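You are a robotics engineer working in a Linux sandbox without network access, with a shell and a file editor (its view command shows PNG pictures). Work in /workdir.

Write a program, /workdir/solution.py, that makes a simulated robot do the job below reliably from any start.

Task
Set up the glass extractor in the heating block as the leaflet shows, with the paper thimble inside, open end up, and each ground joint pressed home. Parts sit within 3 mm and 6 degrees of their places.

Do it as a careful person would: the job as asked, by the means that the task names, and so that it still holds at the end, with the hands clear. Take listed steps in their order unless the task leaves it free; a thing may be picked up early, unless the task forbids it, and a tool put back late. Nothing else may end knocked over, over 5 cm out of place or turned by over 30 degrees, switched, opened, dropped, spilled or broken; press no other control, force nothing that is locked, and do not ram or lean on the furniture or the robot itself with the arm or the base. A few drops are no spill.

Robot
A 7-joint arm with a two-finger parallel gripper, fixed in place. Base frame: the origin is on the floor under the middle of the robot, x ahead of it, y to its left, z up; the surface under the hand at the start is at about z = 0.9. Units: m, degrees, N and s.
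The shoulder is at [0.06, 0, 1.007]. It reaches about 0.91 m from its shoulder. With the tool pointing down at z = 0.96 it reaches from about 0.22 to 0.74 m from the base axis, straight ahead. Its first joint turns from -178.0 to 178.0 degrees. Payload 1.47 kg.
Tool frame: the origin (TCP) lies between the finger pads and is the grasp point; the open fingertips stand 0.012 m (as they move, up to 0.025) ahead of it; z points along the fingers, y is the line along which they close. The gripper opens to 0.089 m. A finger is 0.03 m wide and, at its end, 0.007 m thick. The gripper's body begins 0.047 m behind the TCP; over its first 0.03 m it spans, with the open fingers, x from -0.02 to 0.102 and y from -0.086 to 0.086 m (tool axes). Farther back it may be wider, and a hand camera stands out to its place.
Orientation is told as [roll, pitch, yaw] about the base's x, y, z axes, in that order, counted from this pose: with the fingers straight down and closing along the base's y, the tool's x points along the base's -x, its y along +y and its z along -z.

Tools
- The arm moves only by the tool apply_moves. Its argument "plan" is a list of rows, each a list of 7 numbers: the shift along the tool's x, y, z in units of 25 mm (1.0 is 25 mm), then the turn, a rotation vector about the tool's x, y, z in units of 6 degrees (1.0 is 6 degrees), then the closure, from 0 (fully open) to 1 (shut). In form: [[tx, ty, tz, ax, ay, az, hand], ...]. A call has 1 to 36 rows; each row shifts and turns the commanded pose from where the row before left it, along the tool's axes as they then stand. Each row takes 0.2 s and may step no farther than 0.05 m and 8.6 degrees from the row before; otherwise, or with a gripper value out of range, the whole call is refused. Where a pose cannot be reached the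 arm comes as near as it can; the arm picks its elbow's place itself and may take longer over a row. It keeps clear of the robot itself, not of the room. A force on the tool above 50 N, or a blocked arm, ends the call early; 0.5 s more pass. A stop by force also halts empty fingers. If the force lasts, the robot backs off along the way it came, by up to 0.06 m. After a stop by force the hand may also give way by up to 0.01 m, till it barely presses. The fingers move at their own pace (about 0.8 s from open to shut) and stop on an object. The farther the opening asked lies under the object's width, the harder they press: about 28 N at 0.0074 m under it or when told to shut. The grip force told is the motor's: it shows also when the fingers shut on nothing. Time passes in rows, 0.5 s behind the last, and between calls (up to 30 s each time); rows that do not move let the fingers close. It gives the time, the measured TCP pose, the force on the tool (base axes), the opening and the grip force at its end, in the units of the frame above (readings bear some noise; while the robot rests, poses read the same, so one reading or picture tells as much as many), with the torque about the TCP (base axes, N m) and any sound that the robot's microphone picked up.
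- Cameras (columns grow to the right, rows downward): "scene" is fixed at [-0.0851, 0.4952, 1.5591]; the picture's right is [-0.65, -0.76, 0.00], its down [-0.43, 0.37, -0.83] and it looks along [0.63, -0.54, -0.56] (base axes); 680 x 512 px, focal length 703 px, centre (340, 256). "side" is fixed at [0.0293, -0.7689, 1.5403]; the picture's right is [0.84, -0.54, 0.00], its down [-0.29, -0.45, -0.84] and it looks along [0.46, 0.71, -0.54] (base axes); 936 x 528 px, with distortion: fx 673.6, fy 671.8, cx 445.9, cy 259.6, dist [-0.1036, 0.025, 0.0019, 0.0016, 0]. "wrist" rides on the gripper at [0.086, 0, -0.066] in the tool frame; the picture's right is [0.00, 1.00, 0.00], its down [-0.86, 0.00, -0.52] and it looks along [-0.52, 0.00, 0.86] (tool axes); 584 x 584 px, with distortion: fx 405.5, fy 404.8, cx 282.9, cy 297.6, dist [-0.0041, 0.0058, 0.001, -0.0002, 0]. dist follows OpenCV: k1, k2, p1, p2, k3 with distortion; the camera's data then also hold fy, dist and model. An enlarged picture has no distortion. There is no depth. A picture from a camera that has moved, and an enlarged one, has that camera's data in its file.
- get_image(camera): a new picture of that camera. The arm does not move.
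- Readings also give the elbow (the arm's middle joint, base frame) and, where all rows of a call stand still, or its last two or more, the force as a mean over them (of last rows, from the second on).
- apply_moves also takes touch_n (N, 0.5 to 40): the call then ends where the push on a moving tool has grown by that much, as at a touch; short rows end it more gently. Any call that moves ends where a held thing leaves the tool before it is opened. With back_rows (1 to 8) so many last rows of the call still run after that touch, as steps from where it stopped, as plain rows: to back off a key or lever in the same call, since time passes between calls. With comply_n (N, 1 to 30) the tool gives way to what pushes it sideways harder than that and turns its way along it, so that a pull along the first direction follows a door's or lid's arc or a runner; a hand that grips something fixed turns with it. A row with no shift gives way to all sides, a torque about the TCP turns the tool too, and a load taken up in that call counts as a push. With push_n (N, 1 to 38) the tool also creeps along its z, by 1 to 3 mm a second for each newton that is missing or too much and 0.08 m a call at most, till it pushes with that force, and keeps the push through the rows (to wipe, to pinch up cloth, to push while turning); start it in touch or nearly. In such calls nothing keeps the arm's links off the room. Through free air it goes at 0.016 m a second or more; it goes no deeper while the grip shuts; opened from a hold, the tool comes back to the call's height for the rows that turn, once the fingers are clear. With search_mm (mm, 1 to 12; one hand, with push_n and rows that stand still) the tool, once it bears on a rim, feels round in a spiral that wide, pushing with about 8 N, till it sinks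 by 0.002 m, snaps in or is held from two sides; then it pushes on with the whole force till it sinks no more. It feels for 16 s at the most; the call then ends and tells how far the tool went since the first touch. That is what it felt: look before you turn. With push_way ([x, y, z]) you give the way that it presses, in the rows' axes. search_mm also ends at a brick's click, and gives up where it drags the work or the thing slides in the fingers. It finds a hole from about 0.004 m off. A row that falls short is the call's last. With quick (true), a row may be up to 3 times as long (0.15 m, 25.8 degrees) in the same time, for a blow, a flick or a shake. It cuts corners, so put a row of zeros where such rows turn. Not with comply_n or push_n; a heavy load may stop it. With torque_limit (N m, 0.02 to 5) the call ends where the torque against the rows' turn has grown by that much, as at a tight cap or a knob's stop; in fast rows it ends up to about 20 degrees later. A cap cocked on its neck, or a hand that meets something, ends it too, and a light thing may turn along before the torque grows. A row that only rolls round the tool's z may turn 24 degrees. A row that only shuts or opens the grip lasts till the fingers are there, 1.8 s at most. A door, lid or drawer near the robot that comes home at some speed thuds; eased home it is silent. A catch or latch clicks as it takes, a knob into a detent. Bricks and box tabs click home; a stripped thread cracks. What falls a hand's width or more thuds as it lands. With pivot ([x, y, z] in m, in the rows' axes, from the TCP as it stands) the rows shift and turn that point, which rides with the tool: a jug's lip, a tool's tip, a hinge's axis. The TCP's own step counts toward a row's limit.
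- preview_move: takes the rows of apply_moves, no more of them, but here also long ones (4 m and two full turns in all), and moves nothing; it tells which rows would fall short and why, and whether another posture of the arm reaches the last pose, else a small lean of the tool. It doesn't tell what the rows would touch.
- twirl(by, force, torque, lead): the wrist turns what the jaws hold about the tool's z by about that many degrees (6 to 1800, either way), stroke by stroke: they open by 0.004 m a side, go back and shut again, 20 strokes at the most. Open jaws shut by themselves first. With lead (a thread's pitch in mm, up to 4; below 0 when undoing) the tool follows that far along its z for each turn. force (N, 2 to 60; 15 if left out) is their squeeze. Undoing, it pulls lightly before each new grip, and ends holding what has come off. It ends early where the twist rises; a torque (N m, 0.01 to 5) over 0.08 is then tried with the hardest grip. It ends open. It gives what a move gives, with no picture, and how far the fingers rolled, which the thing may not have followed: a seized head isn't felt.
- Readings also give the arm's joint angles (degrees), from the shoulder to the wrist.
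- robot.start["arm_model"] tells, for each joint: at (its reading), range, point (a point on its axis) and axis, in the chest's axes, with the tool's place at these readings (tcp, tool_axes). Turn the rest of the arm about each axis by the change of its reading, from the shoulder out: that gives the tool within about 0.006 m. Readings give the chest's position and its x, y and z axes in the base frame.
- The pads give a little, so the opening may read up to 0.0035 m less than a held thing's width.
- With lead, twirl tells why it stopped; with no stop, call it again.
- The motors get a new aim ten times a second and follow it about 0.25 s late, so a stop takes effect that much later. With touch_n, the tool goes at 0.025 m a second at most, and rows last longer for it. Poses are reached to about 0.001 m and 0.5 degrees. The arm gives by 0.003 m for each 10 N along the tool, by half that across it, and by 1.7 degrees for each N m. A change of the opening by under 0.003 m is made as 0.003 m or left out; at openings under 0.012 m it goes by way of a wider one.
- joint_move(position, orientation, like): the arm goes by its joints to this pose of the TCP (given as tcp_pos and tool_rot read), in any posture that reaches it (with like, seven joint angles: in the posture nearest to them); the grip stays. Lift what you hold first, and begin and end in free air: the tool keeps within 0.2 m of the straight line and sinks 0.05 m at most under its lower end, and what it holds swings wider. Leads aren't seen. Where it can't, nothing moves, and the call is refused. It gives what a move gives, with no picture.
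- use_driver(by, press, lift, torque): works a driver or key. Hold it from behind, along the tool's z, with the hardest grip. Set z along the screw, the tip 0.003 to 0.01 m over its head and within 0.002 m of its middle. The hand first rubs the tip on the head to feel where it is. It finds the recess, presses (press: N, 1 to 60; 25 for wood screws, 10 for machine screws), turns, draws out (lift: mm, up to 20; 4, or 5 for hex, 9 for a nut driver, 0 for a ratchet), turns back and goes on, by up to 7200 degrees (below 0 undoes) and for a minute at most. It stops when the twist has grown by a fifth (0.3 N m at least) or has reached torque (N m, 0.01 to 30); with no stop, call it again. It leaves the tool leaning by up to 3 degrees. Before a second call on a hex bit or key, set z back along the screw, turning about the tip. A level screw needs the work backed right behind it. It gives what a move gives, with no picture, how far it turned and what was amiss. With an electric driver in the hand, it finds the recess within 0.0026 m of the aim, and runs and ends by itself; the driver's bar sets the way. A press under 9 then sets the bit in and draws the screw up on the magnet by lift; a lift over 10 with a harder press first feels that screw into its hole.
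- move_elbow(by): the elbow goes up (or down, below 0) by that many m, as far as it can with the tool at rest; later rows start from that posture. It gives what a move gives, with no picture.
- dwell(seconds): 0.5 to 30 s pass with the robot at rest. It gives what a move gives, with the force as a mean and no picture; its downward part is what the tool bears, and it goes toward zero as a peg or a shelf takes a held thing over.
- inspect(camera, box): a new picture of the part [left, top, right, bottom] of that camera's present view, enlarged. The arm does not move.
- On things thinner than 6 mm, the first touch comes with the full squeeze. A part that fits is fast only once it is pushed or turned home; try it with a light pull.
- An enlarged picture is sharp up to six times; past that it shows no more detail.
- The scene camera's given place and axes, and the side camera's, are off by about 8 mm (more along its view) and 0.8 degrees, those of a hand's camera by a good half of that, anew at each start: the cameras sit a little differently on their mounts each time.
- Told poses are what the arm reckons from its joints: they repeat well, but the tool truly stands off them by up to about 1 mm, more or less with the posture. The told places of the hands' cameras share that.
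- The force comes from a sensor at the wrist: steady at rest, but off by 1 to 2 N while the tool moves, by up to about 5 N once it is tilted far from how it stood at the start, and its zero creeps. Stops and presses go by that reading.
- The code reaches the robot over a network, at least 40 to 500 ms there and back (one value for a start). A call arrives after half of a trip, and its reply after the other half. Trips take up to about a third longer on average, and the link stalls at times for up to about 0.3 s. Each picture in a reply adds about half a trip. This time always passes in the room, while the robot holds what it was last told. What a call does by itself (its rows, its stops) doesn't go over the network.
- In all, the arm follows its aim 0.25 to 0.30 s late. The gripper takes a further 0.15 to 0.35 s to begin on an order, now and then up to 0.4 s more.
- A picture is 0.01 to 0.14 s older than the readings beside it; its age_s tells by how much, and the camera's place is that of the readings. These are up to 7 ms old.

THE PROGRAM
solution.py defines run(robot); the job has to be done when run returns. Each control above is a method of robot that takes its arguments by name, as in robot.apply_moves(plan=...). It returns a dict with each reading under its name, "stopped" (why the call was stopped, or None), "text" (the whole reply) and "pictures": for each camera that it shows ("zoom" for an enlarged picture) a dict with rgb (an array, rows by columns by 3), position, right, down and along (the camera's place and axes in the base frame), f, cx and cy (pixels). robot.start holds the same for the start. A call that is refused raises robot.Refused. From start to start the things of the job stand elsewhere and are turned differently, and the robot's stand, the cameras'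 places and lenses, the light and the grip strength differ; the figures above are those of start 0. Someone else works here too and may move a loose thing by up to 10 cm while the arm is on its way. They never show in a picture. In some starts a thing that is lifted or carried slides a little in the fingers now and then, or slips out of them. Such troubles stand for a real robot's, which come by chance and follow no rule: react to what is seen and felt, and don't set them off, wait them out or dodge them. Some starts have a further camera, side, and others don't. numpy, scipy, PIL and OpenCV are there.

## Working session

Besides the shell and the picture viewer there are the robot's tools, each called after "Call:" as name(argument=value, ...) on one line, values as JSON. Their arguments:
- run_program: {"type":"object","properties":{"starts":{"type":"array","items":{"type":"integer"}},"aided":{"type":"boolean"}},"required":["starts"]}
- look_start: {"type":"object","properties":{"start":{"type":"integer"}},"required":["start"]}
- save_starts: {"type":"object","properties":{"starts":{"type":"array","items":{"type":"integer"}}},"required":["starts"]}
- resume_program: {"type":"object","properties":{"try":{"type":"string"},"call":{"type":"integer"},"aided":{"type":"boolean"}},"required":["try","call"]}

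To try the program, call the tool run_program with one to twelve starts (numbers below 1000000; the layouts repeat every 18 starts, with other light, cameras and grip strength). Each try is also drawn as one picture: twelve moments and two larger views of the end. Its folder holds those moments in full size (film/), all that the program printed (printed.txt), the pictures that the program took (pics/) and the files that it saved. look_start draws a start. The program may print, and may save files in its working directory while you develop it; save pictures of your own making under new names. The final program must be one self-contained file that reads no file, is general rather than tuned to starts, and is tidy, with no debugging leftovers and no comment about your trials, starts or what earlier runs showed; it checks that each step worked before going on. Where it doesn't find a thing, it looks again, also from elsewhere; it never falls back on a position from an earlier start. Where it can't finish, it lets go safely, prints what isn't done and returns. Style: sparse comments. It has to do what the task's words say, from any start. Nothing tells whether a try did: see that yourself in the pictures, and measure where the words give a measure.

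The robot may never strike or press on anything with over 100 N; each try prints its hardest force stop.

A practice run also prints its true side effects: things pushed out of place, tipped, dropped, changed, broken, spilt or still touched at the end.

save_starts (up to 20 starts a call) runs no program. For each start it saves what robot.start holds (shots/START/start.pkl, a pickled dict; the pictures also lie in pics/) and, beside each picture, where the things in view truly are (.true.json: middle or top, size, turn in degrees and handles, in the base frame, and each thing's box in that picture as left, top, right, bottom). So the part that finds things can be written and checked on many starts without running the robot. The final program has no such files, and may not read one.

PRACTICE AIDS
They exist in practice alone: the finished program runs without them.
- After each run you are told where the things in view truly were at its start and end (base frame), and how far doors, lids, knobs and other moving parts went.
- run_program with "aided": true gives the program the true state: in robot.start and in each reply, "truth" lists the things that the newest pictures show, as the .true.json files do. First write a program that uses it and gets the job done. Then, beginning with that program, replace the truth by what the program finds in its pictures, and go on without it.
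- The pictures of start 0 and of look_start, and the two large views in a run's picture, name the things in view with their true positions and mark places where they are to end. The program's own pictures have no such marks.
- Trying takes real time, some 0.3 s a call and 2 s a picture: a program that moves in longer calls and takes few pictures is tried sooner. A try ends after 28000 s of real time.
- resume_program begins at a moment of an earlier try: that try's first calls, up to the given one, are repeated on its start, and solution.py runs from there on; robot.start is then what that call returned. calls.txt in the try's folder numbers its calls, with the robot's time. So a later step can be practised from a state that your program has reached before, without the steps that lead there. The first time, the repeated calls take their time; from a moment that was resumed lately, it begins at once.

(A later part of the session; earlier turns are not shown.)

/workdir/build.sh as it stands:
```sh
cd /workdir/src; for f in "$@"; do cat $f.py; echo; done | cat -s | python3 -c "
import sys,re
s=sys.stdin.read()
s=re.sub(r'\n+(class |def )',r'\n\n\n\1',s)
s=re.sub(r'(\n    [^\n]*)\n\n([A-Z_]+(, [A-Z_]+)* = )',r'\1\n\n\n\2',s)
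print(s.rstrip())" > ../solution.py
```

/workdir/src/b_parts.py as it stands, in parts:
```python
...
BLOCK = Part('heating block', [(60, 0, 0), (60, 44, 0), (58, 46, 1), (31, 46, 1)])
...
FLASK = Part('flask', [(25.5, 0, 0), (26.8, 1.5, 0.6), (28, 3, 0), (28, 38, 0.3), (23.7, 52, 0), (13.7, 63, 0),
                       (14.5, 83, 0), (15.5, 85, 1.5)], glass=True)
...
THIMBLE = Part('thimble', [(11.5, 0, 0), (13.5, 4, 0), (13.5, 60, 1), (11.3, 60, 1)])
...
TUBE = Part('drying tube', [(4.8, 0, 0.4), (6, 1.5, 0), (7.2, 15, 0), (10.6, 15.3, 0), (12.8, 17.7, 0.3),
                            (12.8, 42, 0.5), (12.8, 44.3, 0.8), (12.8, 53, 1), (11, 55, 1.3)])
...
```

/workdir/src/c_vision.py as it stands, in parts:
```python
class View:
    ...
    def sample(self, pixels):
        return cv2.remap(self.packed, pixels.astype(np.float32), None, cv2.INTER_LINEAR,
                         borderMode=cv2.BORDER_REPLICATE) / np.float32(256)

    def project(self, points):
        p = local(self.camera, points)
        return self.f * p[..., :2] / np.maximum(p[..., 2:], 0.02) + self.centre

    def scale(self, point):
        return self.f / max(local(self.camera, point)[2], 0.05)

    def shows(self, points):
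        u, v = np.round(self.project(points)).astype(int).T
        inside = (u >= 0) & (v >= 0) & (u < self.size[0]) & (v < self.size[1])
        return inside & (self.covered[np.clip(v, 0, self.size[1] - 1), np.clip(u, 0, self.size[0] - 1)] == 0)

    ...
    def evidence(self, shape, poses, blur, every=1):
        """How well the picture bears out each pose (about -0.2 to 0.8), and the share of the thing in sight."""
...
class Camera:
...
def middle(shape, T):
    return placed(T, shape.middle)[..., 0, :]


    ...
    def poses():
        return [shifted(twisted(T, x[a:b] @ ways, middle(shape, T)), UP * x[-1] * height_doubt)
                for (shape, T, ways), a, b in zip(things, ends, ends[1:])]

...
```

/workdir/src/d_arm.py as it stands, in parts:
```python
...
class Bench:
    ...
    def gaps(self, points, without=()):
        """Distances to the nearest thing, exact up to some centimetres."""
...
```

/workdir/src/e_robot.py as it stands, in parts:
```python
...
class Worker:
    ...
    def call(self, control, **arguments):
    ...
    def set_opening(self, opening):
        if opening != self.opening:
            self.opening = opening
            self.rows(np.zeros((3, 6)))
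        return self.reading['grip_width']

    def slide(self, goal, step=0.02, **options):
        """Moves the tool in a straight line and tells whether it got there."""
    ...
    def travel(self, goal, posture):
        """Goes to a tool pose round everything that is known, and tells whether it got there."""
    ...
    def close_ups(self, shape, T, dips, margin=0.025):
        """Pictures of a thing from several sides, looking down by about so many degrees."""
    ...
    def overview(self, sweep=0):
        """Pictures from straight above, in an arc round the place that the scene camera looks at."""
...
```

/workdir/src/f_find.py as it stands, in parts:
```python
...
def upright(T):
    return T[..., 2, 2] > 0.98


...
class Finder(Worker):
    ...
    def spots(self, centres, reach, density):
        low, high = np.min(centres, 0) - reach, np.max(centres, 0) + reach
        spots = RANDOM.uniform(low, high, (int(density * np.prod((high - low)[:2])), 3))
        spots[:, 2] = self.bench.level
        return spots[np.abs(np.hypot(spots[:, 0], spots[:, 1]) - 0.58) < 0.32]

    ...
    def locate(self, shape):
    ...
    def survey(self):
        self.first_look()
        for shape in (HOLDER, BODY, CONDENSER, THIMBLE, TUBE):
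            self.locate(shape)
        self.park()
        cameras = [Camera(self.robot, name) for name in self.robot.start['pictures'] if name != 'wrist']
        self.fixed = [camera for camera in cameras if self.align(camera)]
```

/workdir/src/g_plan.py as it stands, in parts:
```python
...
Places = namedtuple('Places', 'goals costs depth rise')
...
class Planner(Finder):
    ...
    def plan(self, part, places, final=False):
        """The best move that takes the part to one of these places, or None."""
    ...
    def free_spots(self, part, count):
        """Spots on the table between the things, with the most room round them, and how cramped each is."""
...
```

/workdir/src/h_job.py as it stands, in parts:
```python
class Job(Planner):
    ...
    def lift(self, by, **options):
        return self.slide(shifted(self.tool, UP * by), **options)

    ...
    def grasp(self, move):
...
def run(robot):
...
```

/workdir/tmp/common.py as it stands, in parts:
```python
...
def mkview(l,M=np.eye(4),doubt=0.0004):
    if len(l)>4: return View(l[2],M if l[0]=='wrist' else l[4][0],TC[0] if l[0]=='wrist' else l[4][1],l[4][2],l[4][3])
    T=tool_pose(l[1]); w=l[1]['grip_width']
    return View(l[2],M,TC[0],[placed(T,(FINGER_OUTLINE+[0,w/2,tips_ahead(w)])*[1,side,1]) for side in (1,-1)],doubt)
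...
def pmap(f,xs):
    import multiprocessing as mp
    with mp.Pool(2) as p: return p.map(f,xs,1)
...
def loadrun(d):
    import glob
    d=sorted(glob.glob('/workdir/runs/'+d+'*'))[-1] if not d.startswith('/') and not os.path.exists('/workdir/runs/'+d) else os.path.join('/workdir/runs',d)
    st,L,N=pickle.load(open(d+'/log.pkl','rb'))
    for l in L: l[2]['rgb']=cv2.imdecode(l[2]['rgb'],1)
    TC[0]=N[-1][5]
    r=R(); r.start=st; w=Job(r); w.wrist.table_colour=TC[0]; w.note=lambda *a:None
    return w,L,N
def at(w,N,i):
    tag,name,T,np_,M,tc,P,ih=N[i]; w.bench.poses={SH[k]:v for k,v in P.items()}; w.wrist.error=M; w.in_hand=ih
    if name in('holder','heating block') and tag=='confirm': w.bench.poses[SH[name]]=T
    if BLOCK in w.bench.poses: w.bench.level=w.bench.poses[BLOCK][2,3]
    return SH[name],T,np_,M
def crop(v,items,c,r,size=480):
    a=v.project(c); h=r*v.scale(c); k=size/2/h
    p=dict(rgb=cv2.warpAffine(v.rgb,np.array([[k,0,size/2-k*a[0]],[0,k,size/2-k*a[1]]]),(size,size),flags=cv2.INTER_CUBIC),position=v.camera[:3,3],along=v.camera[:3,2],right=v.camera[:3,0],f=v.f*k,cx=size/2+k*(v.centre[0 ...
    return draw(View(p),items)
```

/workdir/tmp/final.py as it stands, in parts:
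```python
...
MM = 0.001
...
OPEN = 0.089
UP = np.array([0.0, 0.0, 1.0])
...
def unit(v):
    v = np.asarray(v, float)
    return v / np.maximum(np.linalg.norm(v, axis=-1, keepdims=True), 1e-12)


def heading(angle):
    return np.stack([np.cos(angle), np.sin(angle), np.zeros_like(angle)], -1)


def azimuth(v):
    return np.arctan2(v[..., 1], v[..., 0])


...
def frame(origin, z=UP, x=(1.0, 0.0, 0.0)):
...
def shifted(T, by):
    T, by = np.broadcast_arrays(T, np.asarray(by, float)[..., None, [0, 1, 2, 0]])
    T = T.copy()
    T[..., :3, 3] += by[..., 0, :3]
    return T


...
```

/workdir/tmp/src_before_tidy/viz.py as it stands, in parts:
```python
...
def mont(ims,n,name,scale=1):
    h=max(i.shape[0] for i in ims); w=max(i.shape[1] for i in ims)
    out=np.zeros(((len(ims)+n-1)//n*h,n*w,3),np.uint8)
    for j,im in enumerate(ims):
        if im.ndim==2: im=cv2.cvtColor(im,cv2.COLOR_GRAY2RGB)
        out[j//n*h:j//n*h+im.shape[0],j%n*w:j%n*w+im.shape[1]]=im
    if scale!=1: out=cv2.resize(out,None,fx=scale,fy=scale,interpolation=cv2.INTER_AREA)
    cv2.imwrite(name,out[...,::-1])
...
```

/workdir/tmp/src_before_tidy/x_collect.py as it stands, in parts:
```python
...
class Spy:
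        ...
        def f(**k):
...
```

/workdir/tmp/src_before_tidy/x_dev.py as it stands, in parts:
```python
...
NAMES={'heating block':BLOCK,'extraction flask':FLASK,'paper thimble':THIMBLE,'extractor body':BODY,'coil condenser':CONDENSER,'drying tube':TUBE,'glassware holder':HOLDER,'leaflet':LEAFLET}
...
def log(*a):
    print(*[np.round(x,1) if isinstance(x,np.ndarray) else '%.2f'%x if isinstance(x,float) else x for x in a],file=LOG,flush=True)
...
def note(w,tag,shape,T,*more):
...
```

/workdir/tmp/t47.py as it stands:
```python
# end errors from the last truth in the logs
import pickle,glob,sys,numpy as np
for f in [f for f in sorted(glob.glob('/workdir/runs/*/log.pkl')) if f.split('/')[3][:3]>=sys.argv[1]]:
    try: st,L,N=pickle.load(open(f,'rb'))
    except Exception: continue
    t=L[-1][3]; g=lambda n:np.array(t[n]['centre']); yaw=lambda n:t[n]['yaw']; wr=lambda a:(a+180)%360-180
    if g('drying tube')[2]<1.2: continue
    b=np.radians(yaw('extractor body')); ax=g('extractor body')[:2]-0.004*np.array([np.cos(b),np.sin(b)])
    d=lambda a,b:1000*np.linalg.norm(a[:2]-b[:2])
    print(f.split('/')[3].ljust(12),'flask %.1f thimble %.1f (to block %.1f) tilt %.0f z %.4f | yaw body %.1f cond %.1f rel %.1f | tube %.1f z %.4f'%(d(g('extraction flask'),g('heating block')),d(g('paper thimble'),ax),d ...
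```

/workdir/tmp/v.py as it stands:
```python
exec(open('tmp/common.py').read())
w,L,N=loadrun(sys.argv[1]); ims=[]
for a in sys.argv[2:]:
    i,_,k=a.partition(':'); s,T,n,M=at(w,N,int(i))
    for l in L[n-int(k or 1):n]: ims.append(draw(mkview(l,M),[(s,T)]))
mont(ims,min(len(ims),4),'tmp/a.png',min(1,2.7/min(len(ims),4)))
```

Call:
run_program(starts=[36,37,38,39,40,41,42,43], aided=true)

```text
start 36: the program ran to its end; ended at 964 s after 617 calls; force stops 0; side effects: none; picture: runs/028_start36/film.png
truly, at the start (base frame, m): heating block middle [0.53, -0.064, 0.923], turned -91.0 degrees; extraction flask middle [0.454, 0.128, 0.942], turned 47.0 degrees; paper thimble middle [0.341, 0.145, 0.93], turned -100.0 degrees; extractor body middle [0.625, -0.334, 0.918], turned 114.0 degrees; coil condenser middle [0.404, -0.078, 0.915], turned 15.0 degrees; drying tube middle [0.52, -0.376, 0.948], turned -101.0 degrees
truly, at the end (base frame, m): heating block middle [0.53, -0.064, 0.923], turned -91.0 degrees; extraction flask middle [0.53, -0.063, 0.956], turned 16.0 degrees; paper thimble middle [0.531, -0.063, 1.041], turned 118.0 degrees; extractor body middle [0.53, -0.067, 1.037], turned -91.0 degrees; coil condenser middle [0.543, -0.064, 1.135], turned -91.0 degrees; drying tube middle [0.53, -0.063, 1.207], turned -76.0 degrees
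truly, parts that move: jet pump knob turns from 0 (shut) to 180 (open) degrees: 0 at the start, 0 to 0 on the way, 0 at the end
Setback: the thimble slipped out of the fingers.
The extractor is set up.

start 37: the program ran to its end; ended at 552 s after 333 calls; force stops 0; side effects: none; picture: runs/028_start37/film.png
truly, at the start (base frame, m): heating block middle [0.476, -0.062, 0.923], turned 96.0 degrees; extraction flask middle [0.554, 0.327, 0.942], turned -40.0 degrees; paper thimble middle [0.54, 0.185, 0.93], turned 21.0 degrees; extractor body middle [0.628, 0.094, 0.918], turned -32.0 degrees; coil condenser middle [0.522, 0.051, 0.915], turned -48.0 degrees; drying tube middle [0.617, -0.258, 0.948], turned -85.0 degrees; glassware holder middle [0.609, -0.178, 0.918], turned -85.0 degrees
truly, at the end (base frame, m): heating block middle [0.476, -0.062, 0.923], turned 96.0 degrees; extraction flask middle [0.476, -0.063, 0.956], turned -90.0 degrees; paper thimble middle [0.474, -0.064, 1.041], turned -14.0 degrees; extractor body middle [0.476, -0.059, 1.037], turned 97.0 degrees; coil condenser middle [0.464, -0.064, 1.135], turned 98.0 degrees; drying tube middle [0.476, -0.063, 1.207], turned -70.0 degrees
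truly, parts that move: jet pump knob turns from 0 (shut) to 180 (open) degrees: 0 at the start, 0 to 0 on the way, 0 at the end
The extractor is set up.

start 38: the program ran to its end; ended at 494 s after 321 calls; force stops 0; side effects: none; picture: runs/028_start38/film.png
truly, at the start (base frame, m): heating block middle [0.469, -0.04, 0.923], turned -84.0 degrees; extraction flask middle [0.552, 0.178, 0.942], turned 158.0 degrees; paper thimble middle [0.609, 0.048, 0.93], turned 4.0 degrees; extractor body middle [0.681, -0.066, 0.918], turned 8.0 degrees; coil condenser middle [0.69, -0.261, 0.915], turned -14.0 degrees; drying tube middle [0.595, -0.239, 0.948], turned -90.0 degrees; glassware holder middle [0.595, -0.159, 0.918], turned -90.0 degrees
truly, at the end (base frame, m): heating block middle [0.469, -0.04, 0.923], turned -84.0 degrees; extraction flask middle [0.468, -0.04, 0.956], turned 129.0 degrees; paper thimble middle [0.467, -0.039, 1.041], turned -23.0 degrees; extractor body middle [0.468, -0.043, 1.037], turned -83.0 degrees; coil condenser middle [0.48, -0.038, 1.135], turned -83.0 degrees; drying tube middle [0.468, -0.04, 1.207], turned -75.0 degrees
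truly, parts that move: jet pump knob turns from 0 (shut) to 180 (open) degrees: 0 at the start, 0 to 0 on the way, 0 at the end
The extractor is set up.

start 39: the program ran to its end; ended at 612 s after 412 calls; force stops 0; side effects: none; picture: runs/028_start39/film.png
truly, at the start (base frame, m): heating block middle [0.372, -0.404, 0.923], turned -107.0 degrees; extraction flask middle [0.461, -0.251, 0.942], turned 115.0 degrees; paper thimble middle [0.563, -0.326, 0.93], turned 175.0 degrees; extractor body middle [0.114, -0.769, 0.918], turned -58.0 degrees; coil condenser middle [-0.015, -0.675, 0.915], turned -74.0 degrees; drying tube middle [0.072, -0.691, 0.948], turned -155.0 degrees; glassware holder middle [0.145, -0.657, 0.918], turned -155.0 degrees; leaflet middle [0.422, -0.682, 1.033], turned -136.0 degrees
truly, at the end (base frame, m): heating block middle [0.372, -0.404, 0.923], turned -107.0 degrees; extraction flask middle [0.373, -0.404, 0.956], turned 98.0 degrees; paper thimble middle [0.372, -0.405, 1.041], turned 149.0 degrees; extractor body middle [0.372, -0.408, 1.037], turned -106.0 degrees; coil condenser middle [0.385, -0.408, 1.135], turned -107.0 degrees; drying tube middle [0.373, -0.404, 1.207], turned -132.0 degrees
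truly, parts that move: jet pump knob turns from 0 (shut) to 180 (open) degrees: 0 at the start, 0 to 0 on the way, 0 at the end
The extractor is set up.

start 40: the program ran to its end; ended at 476 s after 313 calls; force stops 0; side effects: none; picture: runs/028_start40/film.png
truly, at the start (base frame, m): heating block middle [0.412, -0.156, 0.923], turned -95.0 degrees; extraction flask middle [0.541, 0.031, 0.942], turned -99.0 degrees; paper thimble middle [0.597, 0.161, 0.93], turned -41.0 degrees; extractor body middle [0.526, 0.146, 0.918], turned 179.0 degrees; coil condenser middle [0.638, -0.112, 0.915], turned -3.0 degrees; drying tube middle [0.538, -0.292, 0.948], turned -93.0 degrees
truly, at the end (base frame, m): heating block middle [0.412, -0.156, 0.923], turned -95.0 degrees; extraction flask middle [0.412, -0.155, 0.956], turned -129.0 degrees; paper thimble middle [0.413, -0.154, 1.041], turned -94.0 degrees; extractor body middle [0.412, -0.159, 1.037], turned -95.0 degrees; coil condenser middle [0.425, -0.156, 1.135], turned -96.0 degrees; drying tube middle [0.412, -0.155, 1.207], turned -78.0 degrees
The extractor is set up.

start 41: the program ran to its end; ended at 528 s after 321 calls; force stops 0; side effects: none; picture: runs/028_start41/film.png
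truly, at the start (base frame, m): heating block middle [0.411, -0.041, 0.923], turned 151.0 degrees; extraction flask middle [0.548, -0.099, 0.942], turned -138.0 degrees; paper thimble middle [0.457, 0.121, 0.93], turned 85.0 degrees; extractor body middle [0.38, -0.384, 0.918], turned 156.0 degrees; coil condenser middle [0.364, -0.235, 0.915], turned 118.0 degrees; drying tube middle [0.527, -0.408, 0.948], turned -100.0 degrees
truly, at the end (base frame, m): heating block middle [0.411, -0.041, 0.923], turned 151.0 degrees; extraction flask middle [0.41, -0.041, 0.956], turned -138.0 degrees; paper thimble middle [0.41, -0.041, 1.041], turned 43.0 degrees; extractor body middle [0.407, -0.039, 1.037], turned 150.0 degrees; coil condenser middle [0.404, -0.052, 1.135], turned 151.0 degrees; drying tube middle [0.41, -0.041, 1.207], turned -70.0 degrees
truly, parts that move: jet pump knob turns from 0 (shut) to 180 (open) degrees: 0 at the start, 0 to 0 on the way, 0 at the end
The extractor is set up.

start 42: the simulator could not run this start; take another

start 43: the program ran to its end; ended at 614 s after 392 calls; force stops 0; side effects: none; picture: runs/028_start43/film.png
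truly, at the start (base frame, m): heating block middle [0.503, 0.036, 0.923], turned 116.0 degrees; extraction flask middle [0.536, 0.162, 0.942], turned -3.0 degrees; paper thimble middle [0.606, 0.219, 0.93], turned 70.0 degrees; extractor body middle [0.46, -0.125, 0.918], turned 150.0 degrees; coil condenser middle [0.454, -0.206, 0.929], turned -86.0 degrees; drying tube middle [0.576, -0.292, 0.948], turned -93.0 degrees; glassware holder middle [0.58, -0.213, 0.918], turned -93.0 degrees
truly, at the end (base frame, m): heating block middle [0.503, 0.036, 0.923], turned 116.0 degrees; extraction flask middle [0.503, 0.036, 0.956], turned -17.0 degrees; paper thimble middle [0.503, 0.035, 1.041], turned 84.0 degrees; extractor body middle [0.501, 0.039, 1.037], turned 116.0 degrees; coil condenser middle [0.492, 0.03, 1.135], turned 116.0 degrees; drying tube middle [0.503, 0.036, 1.207], turned -59.0 degrees
Setback: the condenser slipped out of the fingers.
The extractor is set up.
```

```bash
cd /workdir; ls runs/028_start42 2>&1 | head; [ -f runs/028_start42/log.txt ] || mv runs/028_start42 tmp/ 2>/dev/null; python3 sm.py 028 2500; python3 tmp/t47.py 028; python3 tmp/t53.py 028
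```

```text
ls: cannot access 'runs/028_start42': No such file or directory
== 028_start36 22 mv body a90^ s112 w41 c3.9 |  #174 jm like off 4 [10. -13. -0. 99. -0. 94. 47.] [11.0, -16.4, 1.4, 103.4, 0.6, 92.7, 46.5] the held thing left the tool; the commanded pose is now the measured one heard: thud stopped: the held thing left the tool; th | 36 trouble block the thimble slipped out of the fingers | 40 cand 276 0.08 | 41 cand 295 0.33 | 42 confirm thimble e[-207.5 295. -4.] tilt 93.4/90 -0.08 | 43 confirm thimble e[167.6 -575.8 -3.5] tilt 95.5/90 -0.06 | 44 confirm thimble e[-50.9 -386.8 -2.9] tilt 93.1/90 0.02 | 45 confirm thimble e[-80.4 291.8 -9.2] tilt 95.2/90 -0.00 | 46 cand 302 0.14 | 47 confirm thimble e[298.6 142.6 -1.1] tilt 59.7/90 0.39 | 48 confirm thimble e[3.079e+02 -4.754e+02 -3.000e-01] tilt 76.7/90 0.09 |  REFUSED joint_move it found no way there; nothing moved [-68.8, -21.0, -0.7, 128.3, -11.0, 92.7, 122.9] [-78. -39. -0. 143. -4. 80. 133.] [0.1142, -0.2812, 1.0179] [0.101, -0.264, 1.011] |  REFUSED joint_move it found no way there; nothing moved [-72.7, -30.1, -0.8, 135.7, -7.7, 86.2, 128.4] [-78. -39. -0. 143. -4. 80. 133.] [0.107, -0.2716, 1.0143] [0.101, -0.264, 1.011] |  REFUSED joint_move it found no way there; nothing moved [-72.7, -30.1, -0.8, 135.7, -7.7, 86.2, 128.4] [-79. -41. -0. 140. -4. 85. 131.] [0.107, -0.2716, 1.0143] [0.091, -0.258, 1.036] |  REFUSED joint_move it found no way there; nothing moved [-72.7, -30.1, -0.8, 135.7, -7.7, 86.2, 128.4] [-79. -41. -0. 140. -4. 85. 131.] [0.107, -0.2716, 1.0143] [0.091, -0.258, 1.036] |  REFUSED joint_move it found no way there; nothing moved [-72.7, -30.1, -0.8, 135.7, -7.7, 86.2, 128.4] [-80. -38. -0. 142. -2. 81. 160.] [0.107, -0.2716, 1.0143] [0.099, -0.265, 1.011] |  REFUSED joint_move it found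 no way there; nothing moved [-72.7, -30.1, -0.8, 135.7, -7.7, 86.2, 128.4] [-80. -38. -0. 142. -2. 81. 160.] [0.107, -0.2716, 1.0143] [0.099, -0.265, 1.011] |  REFUSED joint_move it found no way there; nothing moved [-78.1, -35.7, -2.5, 140.1, -1.7, 82.4, -53.2] [-85. -38. 0. 142. 3. 80. -146.] [0.0989, -0.2658, 1.0108] [0.095, -0.265, 1.011] |  REFUSED joint_move it found no way there; nothing moved [-83.9, -36.8, 1.0, 140.9, 1.4, 81.8, -85.8] [-83. -38. -1. 142. 1. 81. -115.] [0.0977, -0.2653, 1.0111] [0.096, -0.265, 1.011] |  REFUSED joint_move it found no way there; nothing moved [-83.9, -36.8, 1.0, 140.9, 1.4, 81.8, -85.8] [-82. -38. 0. 140. -0. 84. 37.] [0.0977, -0.2653, 1.0111] [0.096, -0.26, 1.024] |  REFUSED joint_move it found no way there; nothing moved [-84.9, -37
== 028_start37 15 confirm flask e[-6.4 -16.7 -15.9] tilt 83.3/0 0.17 | 24 mv body a60v s121 w41 c2.8 | 43 mv cond a60^ s68 w38 c3.5 | peak MB 269 cpu 105
== 028_start38  #69 jm like off 26 [-24. 1. 8. 76. -0. 104. 156.] [-48.7, 1.9, 33.5, 76.0, -1.2, 104.5, 156.6] None | 22 mv body a75^ s117 w41 c3.1 | 41 mv cond a60^ s68 w38 c4.4 | 44 held condenser e[-0.7 3.8 0.2] dyaw 14.9 tilt 0.3/0 0.57 0.56 [-0.2 0. -0.4] [-0.7 0.2 -0.7] [0. 0.1 0.] | peak MB 292 cpu 104
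== 028_start39 6 survey body e[332.8 545.7 4.1] dyaw 101.7 tilt 92.8/89 0.36 | 9 confirm body e[348.5 507.1 -2.9] dyaw 67.0 tilt 91.6/89 0.06 | 10 cand 4 0.37 | 24 mv body a105v s0 w23 c9.1 tight | 29 confirm body e[1.9 0.3 -0.4] dyaw -1.2 tilt 88.9/89 0.29 | 30 mv body a75v s117 w41 c2.7 | 52 mv cond a75^ s64 w38 c3.9 | 54 held condenser e[3.4 0.2 0.4] dyaw -3.1 tilt 88.9/90 0.34 0.55 [0.2 0.1 -0.] [-1.2 1.1 1.7] [1. 1.1 0.] | peak MB 293 cpu 123
== 028_start40 22 mv body a60^ s121 w41 c2.6 | 41 mv cond a90^ s118 w22 c5.8 | peak MB 276 cpu 104
== 028_start41 22 mv body a75^ s117 w41 c2.4 | 41 mv cond a75^ s64 w38 c3.3 | 57 hover tube e[-1.2 -0.9 0.1] 0.21 | peak MB 278 cpu 99
== 028_start43 22 mv body a90^ s112 w41 c2.6 | 41 mv cond a75^ s64 w38 c6.3 |  #243 z 1.0829 F [0.0, -0.8, 0.2] M [0.12, 0.0, 0.0] w 0.0000 19.90 stopped in row 5: the held thing left the tool; the commanded pose is now the measured one | 49 trouble block the condenser slipped out of the fingers | peak MB 290 cpu 113
028_start36  flask 1.0 thimble 0.9 (to block 1.4) tilt 0 z 1.0410 | yaw body 0.0 cond 0.0 rel 0.0 | tube 1.0 z 1.2070
028_start37  flask 1.0 thimble 2.7 (to block 2.8) tilt 0 z 1.0410 | yaw body 1.0 cond 2.0 rel 1.0 | tube 1.0 z 1.2070
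028_start38  flask 1.0 thimble 0.5 (to block 2.2) tilt 0 z 1.0410 | yaw body 1.0 cond 1.0 rel 0.0 | tube 1.0 z 1.2070
028_start39  flask 1.0 thimble 1.4 (to block 1.0) tilt 0 z 1.0410 | yaw body 1.0 cond 0.0 rel -1.0 | tube 1.0 z 1.2070
028_start40  flask 1.0 thimble 1.2 (to block 2.2) tilt 0 z 1.0410 | yaw body 0.0 cond -1.0 rel -1.0 | tube 1.0 z 1.2070
028_start41  flask 1.0 thimble 0.5 (to block 1.0) tilt 0 z 1.0410 | yaw body -1.0 cond 0.0 rel 1.0 | tube 1.0 z 1.2070
028_start43  flask 0.0 thimble 0.5 (to block 1.0) tilt 0 z 1.0410 | yaw body 0.0 cond 0.0 rel 0.0 | tube 0.0 z 1.2070
028_start36  off [0.16 1.47] |1.5|  rim-belief [ 0.01 -0.27]  rel-belief [-0.02  0.07]  tilt at release [0.1 0. ] grip 1 z 1.055
028_start37  off [-1.91  1.02] |2.1|  rim-belief [-1.19 -0.21]  rel-belief [0.3  0.86]  tilt at release [ 0.1 -0. ] grip 1 z 1.056
028_start38  off [ 0.53 -0.66] |0.6|  rim-belief [0.32 0.37]  rel-belief [ 0.8  -0.66]  tilt at release [-0.  -0.1] grip 1 z 1.055
028_start39  off [ 0.2  -0.65] |0.5|  rim-belief [-0.19 -0.13]  rel-belief [ 0.43 -1.06]  tilt at release [-0.2 -0. ] grip 0 z 1.056
028_start40  off [-0.56 -0.72] |0.9|  rim-belief [-0.11  0.46]  rel-belief [-0.11 -0.2 ]  tilt at release [-0.  -0.1] grip 0 z 1.056
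028_start41  off [-0.19 -0.15] |0.2|  rim-belief [ 0.19 -0.08]  rel-belief [-0.11 -0.26]  tilt at release [-0.1  0. ] grip 0 z 1.055
028_start43  off [-0.15  0.62] |0.7|  rim-belief [0.34 0.08]  rel-belief [-0.66  0.1 ]  tilt at release [ 0.1 -0.1] grip 0 z 1.056
```

```bash
cd /workdir; sed -n '/^33 /,/move condenser/p' runs/028_start36/log.txt | grep -v REFUSED | sed 's/  */ /g' | cut -c1-170; grep -c REFUSED runs/028_start36/log.txt; python3 tmp/v.py 028_start36 47:2
```

```text
33 t285 p67 confirm thimble e[-1.3 0.5 -0.9] tilt 0.0/0 0.76
34 t285 p67 move thimble a0v s72 w27 c3.2 to [ 0.53 -0.062 1.055]
35 t294 p68 hover thimble e[-1.3 0.5 -0.9] tilt 0.0/0 0.66
 #171 z 0.9720 F [-0.3, -0.4, 0.3] M [0.06, -0.04, 0.0] w 0.0262 17.30
 #174 jm like off 4 [ 10. -13. -0. 99. -0. 94. 47.] [11.0, -16.4, 1.4, 103.4, 0.6, 92.7, 46.5] the held thing left the tool; the commanded pose is now the measured one he
36 t307 p68 trouble block the thimble slipped out of the fingers
37 t320 p70 confirm block e[ 0. 0.9 -0.9] dyaw 0.5 tilt 0.0/0 0.50
38 t353 p76 confirm holder e[-0.5 1.3 -0.9] dyaw 0.1 tilt 0.0/0 1.14
39 t369 p80 confirm body e[-0.3 0.7 -0.9] dyaw 0.6 tilt 0.0/0 0.72
40 t385 p96 candidate thimble e[-215.9 276.5 15.1] tilt 0.0/90 0.08
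41 t385 p96 candidate thimble e[-206.8 295.4 -2.5] tilt 92.4/90 0.33
42 t402 p98 confirm thimble e[-207.5 295. -4. ] tilt 93.4/90 -0.08
43 t416 p100 confirm thimble e[ 167.6 -575.8 -3.5] tilt 95.5/90 -0.06
44 t426 p102 confirm thimble e[ -50.9 -386.8 -2.9] tilt 93.1/90 0.02
45 t439 p104 confirm thimble e[-80.4 291.8 -9.2] tilt 95.2/90 -0.00
46 t461 p124 candidate thimble e[302.4 165.1 15.1] tilt 0.0/90 0.14
47 t475 p126 confirm thimble e[298.6 142.6 -1.1] tilt 59.7/90 0.39
48 t488 p128 confirm thimble e[ 3.079e+02 -4.754e+02 -3.000e-01] tilt 76.7/90 0.09
49 t514 p129 confirm thimble e[-361.6 -399.7 -2.8] tilt 90.0/90 0.23
50 t521 p129 candidate thimble e[-356.7 250.9 -1.7] tilt 88.8/90 0.34
51 t543 p131 confirm thimble e[-345.7 230.4 -2.1] tilt 86.9/90 -0.10
52 t551 p133 confirm thimble e[-300.8 245.6 15.1] tilt 0.0/90 -0.10
53 t559 p135 confirm thimble e[-110.1 551.6 -3.1] tilt 89.4/90 0.03
54 t575 p137 confirm thimble e[-177.4 -405.7 -4.9] tilt 99.6/90 0.06
55 t589 p153 candidate thimble e[-397.7 112.2 15.1] tilt 0.0/90 0.15
56 t604 p155 confirm thimble e[-386. 128.8 -3.5] tilt 94.7/90 0.03
57 t612 p157 confirm thimble e[-367.4 138.6 -0.9] tilt 97.4/90 0.07
58 t629 p159 confirm thimble e[271.6 141.7 -8.8] tilt 93.4/90 0.25
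59 t629 p159 candidate thimble e[-0.1 0.9 -2.6] tilt 86.8/90 0.33
60 t644 p161 confirm thimble e[-0.9 0.3 -2.5] tilt 89.9/90 0.30
61 t652 p163 confirm thimble e[-92.9 347.3 -0.6] tilt 92.3/90 0.07
62 t659 p165 confirm thimble e[-114.6 451.2 -3.1] tilt 90.9/90 0.11
63 t669 p167 confirm thimble e[-35.7 341.5 -4.1] tilt 93.1/90 0.09
64 t669 p167 move thimble a75^ s63 w27 c4.0 to [0.493 0.091 0.899]
65 t676 p168 hover thimble e[-0.9 0.3 -2.5] tilt 89.9/90 0.68
 #445 z 0.9302 F [0.1, -0.6, 0.3] M [0.1, 0.01, -0.03] w 0.0262 17.90
66 t685 p171 held thimble e[-0.2 0.2 -1.3] tilt 89.8/89 0.66 0.64 [-0. 0.3 -0.6] [ 0.8 0.3 -0.5] [-0.1 -0.1 0. ]
67 t693 p174 held thimble e[-0.5 0.9 -0.7] tilt 0.3/0 0.43 0.44 [-0.4 0.9 -0.7] [-0.8 1.4 -0.8] [ 0.3 0.1 -0. ]
68 t698 p174 lower thimble -0.04 [0. 0. 0.]
69 t708 p176 confirm thimble e[-0.6 1.3 -0.9] tilt 0.0/0 0.70
70 t708 p176 move thimble a0v s72 w27 c3.1 to [ 0.53 -0.062 1.055]
71 t721 p177 hover thimble e[-0.6 1.3 -0.9] tilt 0.0/0 0.67
 #472 z 0.9717 F [0.0, -0.7, 0.4] M [0.1, 0.01, -0.01] w 0.0269 18.00
72 t733 p180 held thimble e[-1.3 1.8 0.3] tilt 0.8/2 0.61 0.54 [0.4 0.9 1. ] [1.1 2.1 1.9] [ 0.8 -0.4 -0. ]
73 t733 p183 hover body e[-0.3 0.7 -0.9] dyaw 0.6 tilt 0.0/0 0.59
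74 t741 p183 lower thimble -0.30 [0. 0. 0.]
75 t749 p184 confirm thimble e[-0.3 1.5 -0.9] tilt 0.0/0 0.54
76 t755 p186 confirm condenser e[-0.3 1.2 -1.1] dyaw -0.4 tilt 90.0/90 0.84
77 t755 p186 move condenser a75^ s64 w38 c4.1 to [ 0.535 -0.296 0.913]
38
```

View /workdir/runs/028_start36/film.png

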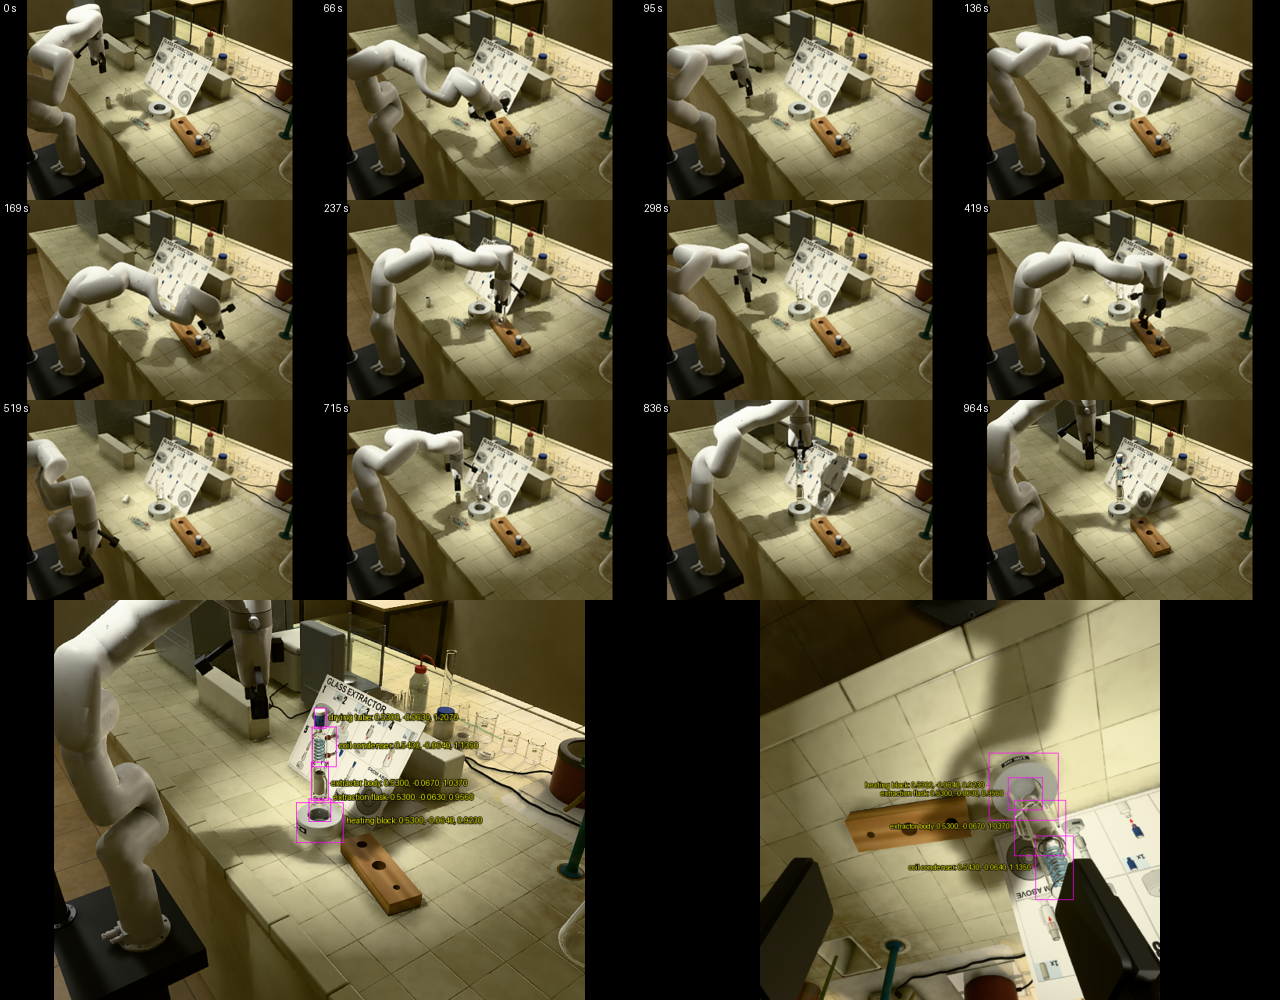

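View /workdir/tmp/a.png

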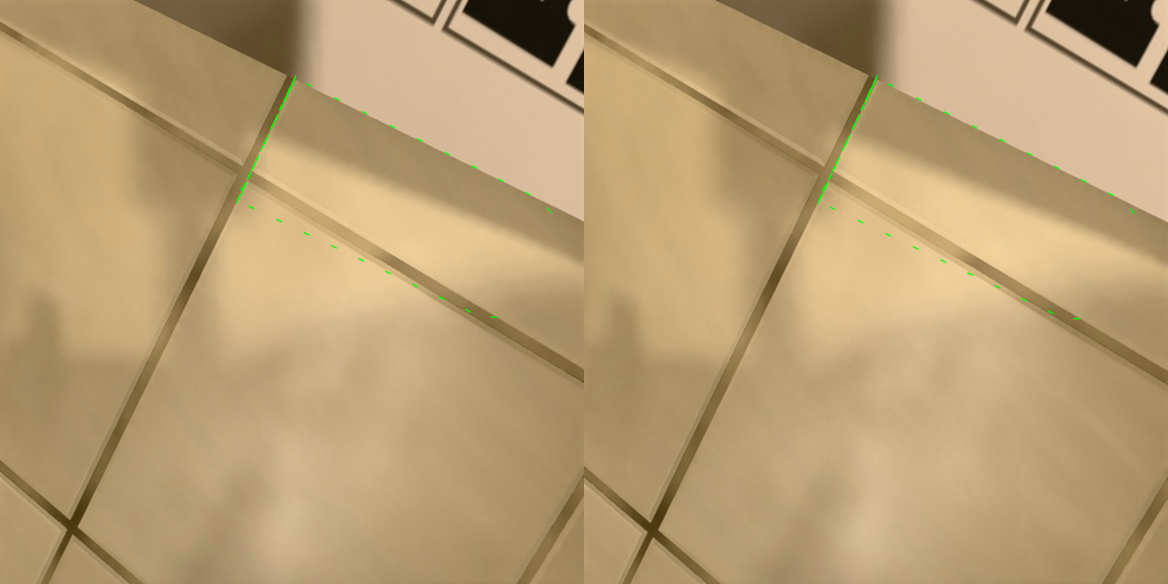

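```bash
cd /workdir; cat > tmp/t66.py <<'EOF'
exec(open('tmp/common.py').read())
w,L,N=loadrun('028_start36'); ims=[]
s,T,n,M=at(w,N,60); c=middle(s,T)
for k in list(range(80,96))+list(range(108,124))+list(range(137,153))+[159,160]:
    v=mkview(L[k],M)
    if v.shows(c[None])[0]: ims.append(crop(v,[],c,0.06,360)); print(k,['%.2f'%v.evidence(s,T[None],b*MM*v.scale(c))[0][0] for b in (3,1.5,0.9)],end=' ')
mont(ims,4,'tmp/a.png',1)
EOF
python3 tmp/t66.py; grep -l "thimble.*tilt [6-9][0-9]\.[0-9]/[89]" runs/*/log.txt
```

```text
85 ['0.08', '0.12', '0.13'] 91 ['0.10', '0.15', '0.17'] 111 ['0.24', '0.34', '0.36'] 113 ['0.14', '0.21', '0.23'] 142 ['0.12', '0.17', '0.18'] 147 ['0.08', '0.10', '0.11'] 152 ['0.14', '0.20', '0.22'] 159 ['0.07', '0.15', '0.18'] 160 ['0.07', '0.18', '0.23'] runs/028_start36/log.txt
```

View /workdir/tmp/a.png

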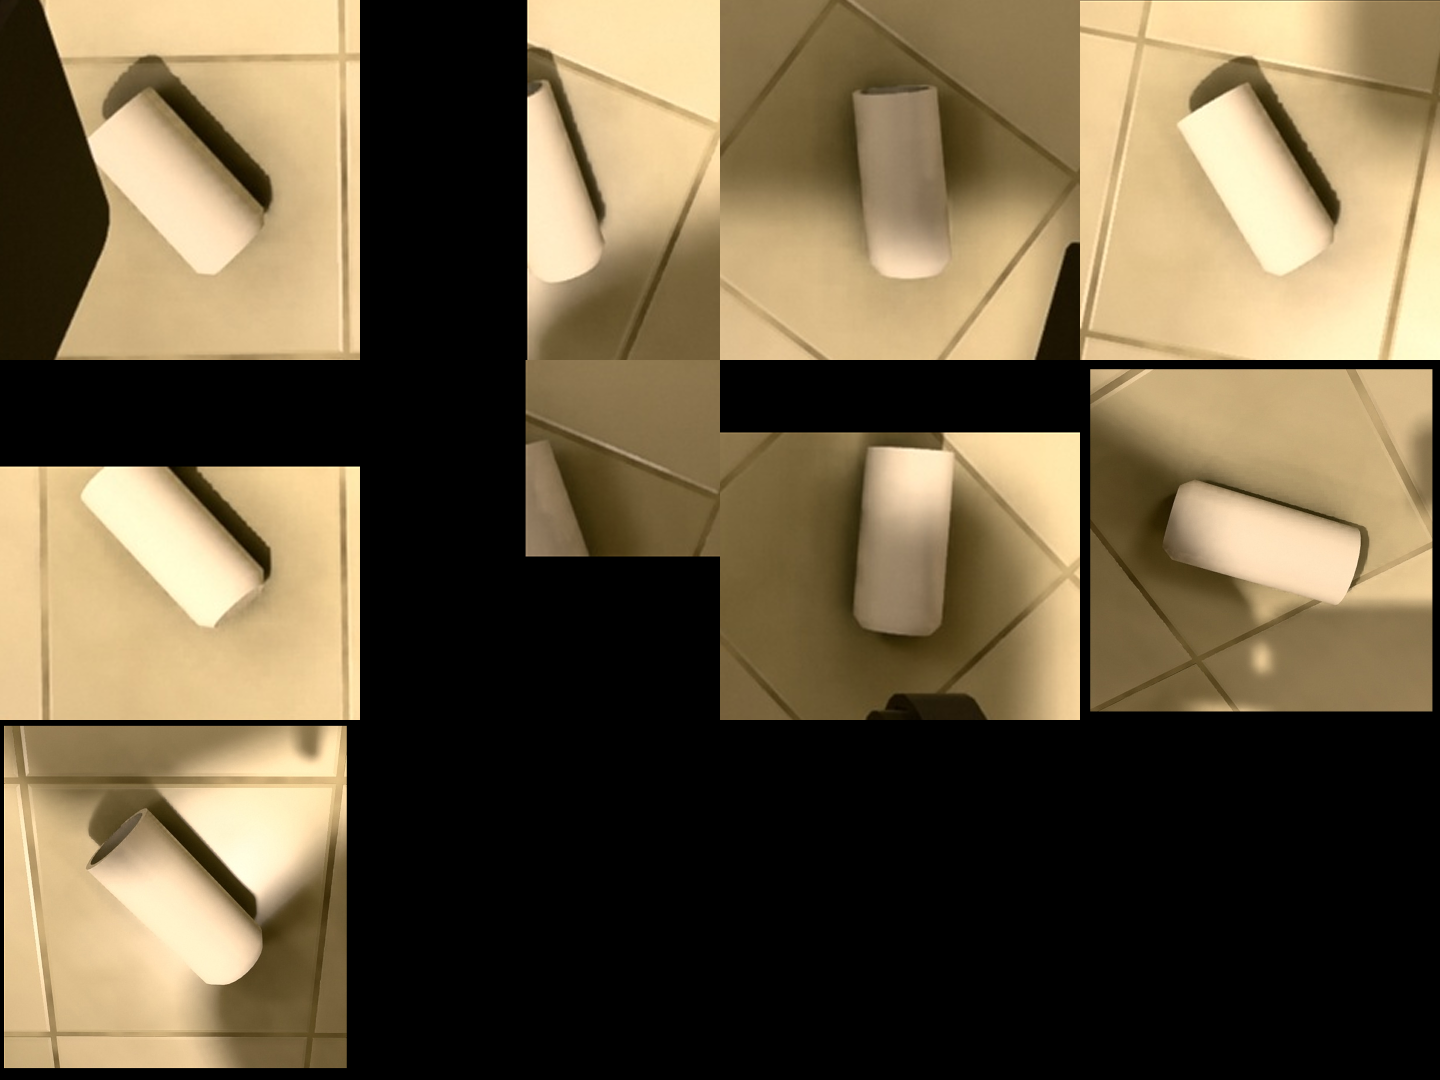

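```bash
cd /workdir; cat > tmp/t67.py <<'EOF'
exec(open('tmp/common.py').read())
import glob
def one(run):
    try: w,L,N=loadrun(os.path.dirname(run))
    except Exception: return ''
    P=[];B=[]
    for i,x in enumerate(N):
        if x[0]=='confirm' and x[1]=='thimble' and x[2][2,3]<0.95 and upright(x[2]):
            s,T,n,M=at(w,N,i)
            if np.linalg.norm(middle(s,T)-L[n-1][3]['paper thimble']['centre'])>0.005: continue
            for l in L[n-2:n]:
                v=mkview(l,M); a=azimuth(v.camera[:3,3]-T[:3,3])
                pts=np.array([T[:3,3]+0.0135*heading(a+d)+UP*h for d in (-.6,-.3,0,.3,.6) for h in (0.01,0.02,0.03,0.04,0.05)])
                P+=list(np.log(v.sample(v.project(pts)[None])[0]+3)-v.table_colour)
    s,T,n,M=at(w,N,8)
    for l in L[:16]:
        v=mkview(l,M); pts=w.spots([v.camera[:3,3]],0.3,1e4); pts=pts[v.shows(pts)&(w.bench.gaps(pts+UP*0.1)>0.095)&(np.hypot(pts[:,0],pts[:,1])>0.4)]
        if len(pts): B+=list(np.log(v.sample(v.project(pts)[None])[0]+3)-v.table_colour)
    P,B=np.array(P),np.array(B); f=lambda X,c,q:np.percentile(X[:,c]-X[:,1],q)
    return '%-12s paper red %s blue %s | table red %s blue %s'%(run.split('/')[3],f(P,0,[10,50,90]),f(P,2,[10,50,90]),f(B,0,[10,50,90]),f(B,2,[10,50,90,97]))
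print('\n'.join(pmap(one,sorted(glob.glob('/workdir/runs/02[568]*/log.pkl')))))
EOF
python3 tmp/t67.py
```

```text
025_start19  paper red [-0.05 -0.02 -0.  ] blue [0.03 0.19 0.29] | table red [-0.04 -0.01  0.15] blue [-0.76  0.02  0.26  0.35]
025_start20  paper red [-0.06 -0.03  0.06] blue [-0.45  0.08  0.22] | table red [-0.07 -0.    0.16] blue [-0.7  -0.06  0.2   0.28]
025_start21  paper red [-0.02  0.03  0.06] blue [-0.25 -0.03  0.1 ] | table red [-0.07  0.    0.2 ] blue [-0.92 -0.05  0.11  0.14]
025_start22  paper red [-0.05 -0.02  0.01] blue [-0.03  0.09  0.2 ] | table red [-0.04  0.04  0.21] blue [-0.79 -0.05  0.16  0.22]
025_start23  paper red [-0.02 -0.01  0.03] blue [-0.3  -0.01  0.07] | table red [-0.03 -0.01  0.02] blue [-0.18 -0.04  0.03  0.06]
025_start24  paper red [-0.09 -0.06 -0.03] blue [-0.53  0.13  0.35] | table red [-0.09 -0.05  0.03] blue [-0.34  0.04  0.3   0.32]
025_start25  paper red [0.01 0.04 0.07] blue [-0.59 -0.04  0.05] | table red [-0.02  0.01  0.05] blue [-0.08  0.02  0.12  0.17]
025_start27  paper red [-0.05 -0.02 -0.01] blue [-0.04  0.11  0.17] | table red [-0.05 -0.01  0.1 ] blue [-0.21  0.    0.15  0.2 ]
026_start28  paper red [0.01 0.04 0.05] blue [-0.27 -0.06  0.05] | table red [-0.04  0.02  0.07] blue [-0.35 -0.1   0.06  0.08]
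026_start29  paper red [-0.04 -0.02  0.08] blue [-0.81 -0.11  0.05] | table red [-0.06  0.01  0.21] blue [-1.24 -0.07  0.09  0.16]
026_start30  paper red [-0.01  0.02  0.03] blue [-0.05  0.15  0.22] | table red [-0.05  0.02  0.18] blue [-0.79  0.01  0.28  0.36]
026_start31  paper red [0.   0.02 0.04] blue [-0.03  0.05  0.13] | table red [-0.02  0.06  0.11] blue [-0.13  0.02  0.15  0.19]
026_start32  paper red [-0.05 -0.02  0.03] blue [-0.27 -0.03  0.09] | table red [-0.05 -0.02  0.  ] blue [-0.09 -0.01  0.07  0.09]
026_start33  paper red [-0.05 -0.03 -0.01] blue [-0.18 -0.    0.05] | table red [-0.06 -0.04  0.08] blue [-0.49 -0.01  0.1   0.16]
026_start34  paper red [-0.05 -0.02  0.01] blue [-0.26  0.07  0.2 ] | table red [-0.06 -0.    0.04] blue [-0.38  0.02  0.24  0.34]
026_start35  paper red [-0.05 -0.03 -0.02] blue [-0.09  0.05  0.13] | table red [-0.06 -0.02  0.02] blue [-0.11  0.06  0.22  0.28]
028_start36  paper red [-0.02 -0.    0.05] blue [-0.4  -0.04  0.06] | table red [-0.04 -0.02  0.02] blue [-0.1  -0.01  0.06  0.11]
028_start37  paper red [-0.06 -0.05 -0.03] blue [0.04 0.12 0.2 ] | table red [-0.06 -0.01  0.15] blue [-0.95  0.02  0.16  0.26]
028_start38  paper red [-0.09 -0.06  0.03] blue [-0.81  0.02  0.25] | table red [-0.1  -0.04  0.06] blue [-0.24  0.1   0.26  0.32]
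028_start39  paper red [-0.    0.02  0.05] blue [-0.14  0.    0.06] | table red [-0.03  0.01  0.22] blue [-1.18 -0.04  0.1   0.15]
028_start40  paper red [-0.03 -0.01  0.02] blue [-0.34 -0.03  0.07] | table red [-0.04 -0.01  0.04] blue [-0.17  0.02  0.11  0.19]
028_start41  paper red [0.   0.06 0.1 ] blue [-0.74 -0.11 -0.03] | table red [-0.04 -0.    0.06] blue [-0.33 -0.05  0.07  0.11]
028_start43  paper red [-0.06 -0.04 -0.02] blue [-0.21  0.08  0.13] | table red [-0.07 -0.    0.15] blue [-0.77 -0.11  0.15  0.2 ]
```

```bash
cd /workdir; cat > tmp/t68.py <<'EOF'
exec(open('tmp/common.py').read())
w,L,N=loadrun('028_start36'); s,T,n,M=at(w,N,60)
print(L[n-1][3]['paper thimble']); print(T); print(L[n-1][3]['drying tube']);print(L[n-1][3]['extraction flask'])
EOF
python3 tmp/t68.py; cat src/dbg.py
```

```text
{'name': 'paper thimble', 'centre': [0.445, 0.145, 0.914], 'size': [0.027, 0.027, 0.06], 'yaw': -48.0, 'tilt': 90, 'foot_top_z': [0.897, 0.93]}
[[-0.62 -0.27  0.74  0.42]
 [ 0.68  0.3   0.68  0.13]
 [-0.4   0.92  0.    0.91]
 [ 0.    0.    0.    1.  ]]
{'name': 'drying tube', 'centre': [0.52, -0.376, 0.948], 'size': [0.026, 0.026, 0.055], 'yaw': -101.0, 'tilt': 0, 'foot_top_z': [0.921, 0.976]}
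{'name': 'extraction flask', 'centre': [0.53, -0.064, 0.956], 'size': [0.056, 0.056, 0.085], 'yaw': 16.0, 'tilt': 0, 'foot_top_z': [0.914, 0.999]}
import sys,pickle,time
sys.path.insert(0,'/workdir/src')
from viz import *
def draw(view,items,col=(0,255,0)):
    im=view.rgb.copy()
    im[view.covered>0]=im[view.covered>0]//2+np.array([0,0,60],np.uint8)
    for shape,T in items+[(s.arms,T) for s,T in items if s.rods]:
        p,t,w=(a[0] for a in shape.outline(local(T,view.camera[None,:3,3])))
        p=placed(T,p); t=t@T[:3,:3].T
        a=view.project(p); d=unit(view.project(p+t*1e-4)-a)*3
        for i in np.where(w>0)[0]:
            if np.abs(a[i]).max()<3000: cv2.line(im,tuple(((a[i]-d[i])*16).astype(int)),tuple(((a[i]+d[i])*16).astype(int)),col,1,cv2.LINE_AA,4)
    return im
def tell(shape,T):
    z=T[:3,2]; tilt=np.degrees(np.arccos(np.clip(z[2],-1,1)))
    return '%s mid %s tilt %.1f top-az %.1f x-az %.1f x-up %.1f y-up %.1f'%(shape.name,middle(shape,T).round(4),tilt,np.degrees(azimuth(z)),np.degrees(azimuth(T[:3,0])),np.degrees(np.arcsin(T[2,0])),np.degrees(np.arcsin(T[2,1])))
```

```bash
cd /workdir; cat > src/x_drop.py <<'EOF'
def _run(spy):
    job=Job(spy); job.survey(); rng=np.random.default_rng(int(abs(job.bench.poses[BLOCK][0,3])*1e5))
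    for part in (THIMBLE,TUBE,FLASK):
        try:
            job.locate(part); job.origin=job.bench.poses[part]
            spots,costs=job.free_spots(part,4)
            axis=unit(heading(rng.uniform(0,6.28,12))+UP*0.9)
            goals=np.array([frame(s+UP*(0.03 if part is FLASK else 0.07),a,x) for s in spots for a in axis for x in (UP,np.cross(UP,a))])
            move=job.plan(part,Places(goals,np.repeat(costs,24)+rng.uniform(0,3,len(goals)),0.0,0.045))
            job.grasp(move); job.lift(0.05); job.travel(shifted(move.goal@move.grip,UP*move.rise),move.over_goal); job.slide(move.goal@move.grip)
            job.held=None; job.set_opening(OPEN); job.call('dwell',seconds=4); job.lift(0.06)
        except Exception as e: print(part.name,repr(e))
    for sweep in range(2):
        job.note('before',BLOCK,np.eye(4)); job.overview(sweep); job.note('sweep',BLOCK,np.eye(4))
    for part in (THIMBLE,TUBE,FLASK):
        t=spy.truth[[k for k,v in NAMES.items() if v is part][0]]; print(t['name'],t['centre'],t['tilt'])
        if t['centre'][2]<0.89: continue
        a=heading(np.radians(t['yaw']+90))*np.sin(np.radians(t['tilt']))+UP*np.cos(np.radians(t['tilt']))
        T=frame(np.array(t['centre'])-a*part.length/2,a,heading(np.radians(t['yaw'])))
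        job.bench.poses[part]=T; job.note('before',part,T); job.close_ups(part,T,[65,65,45,45]); job.note('close',part,T)
EOF
bash build.sh a_geo b_parts c_vision d_arm e_robot f_find g_plan h_job x_dev x_drop; python3 -c "import solution"
```

```text
(no output)
```

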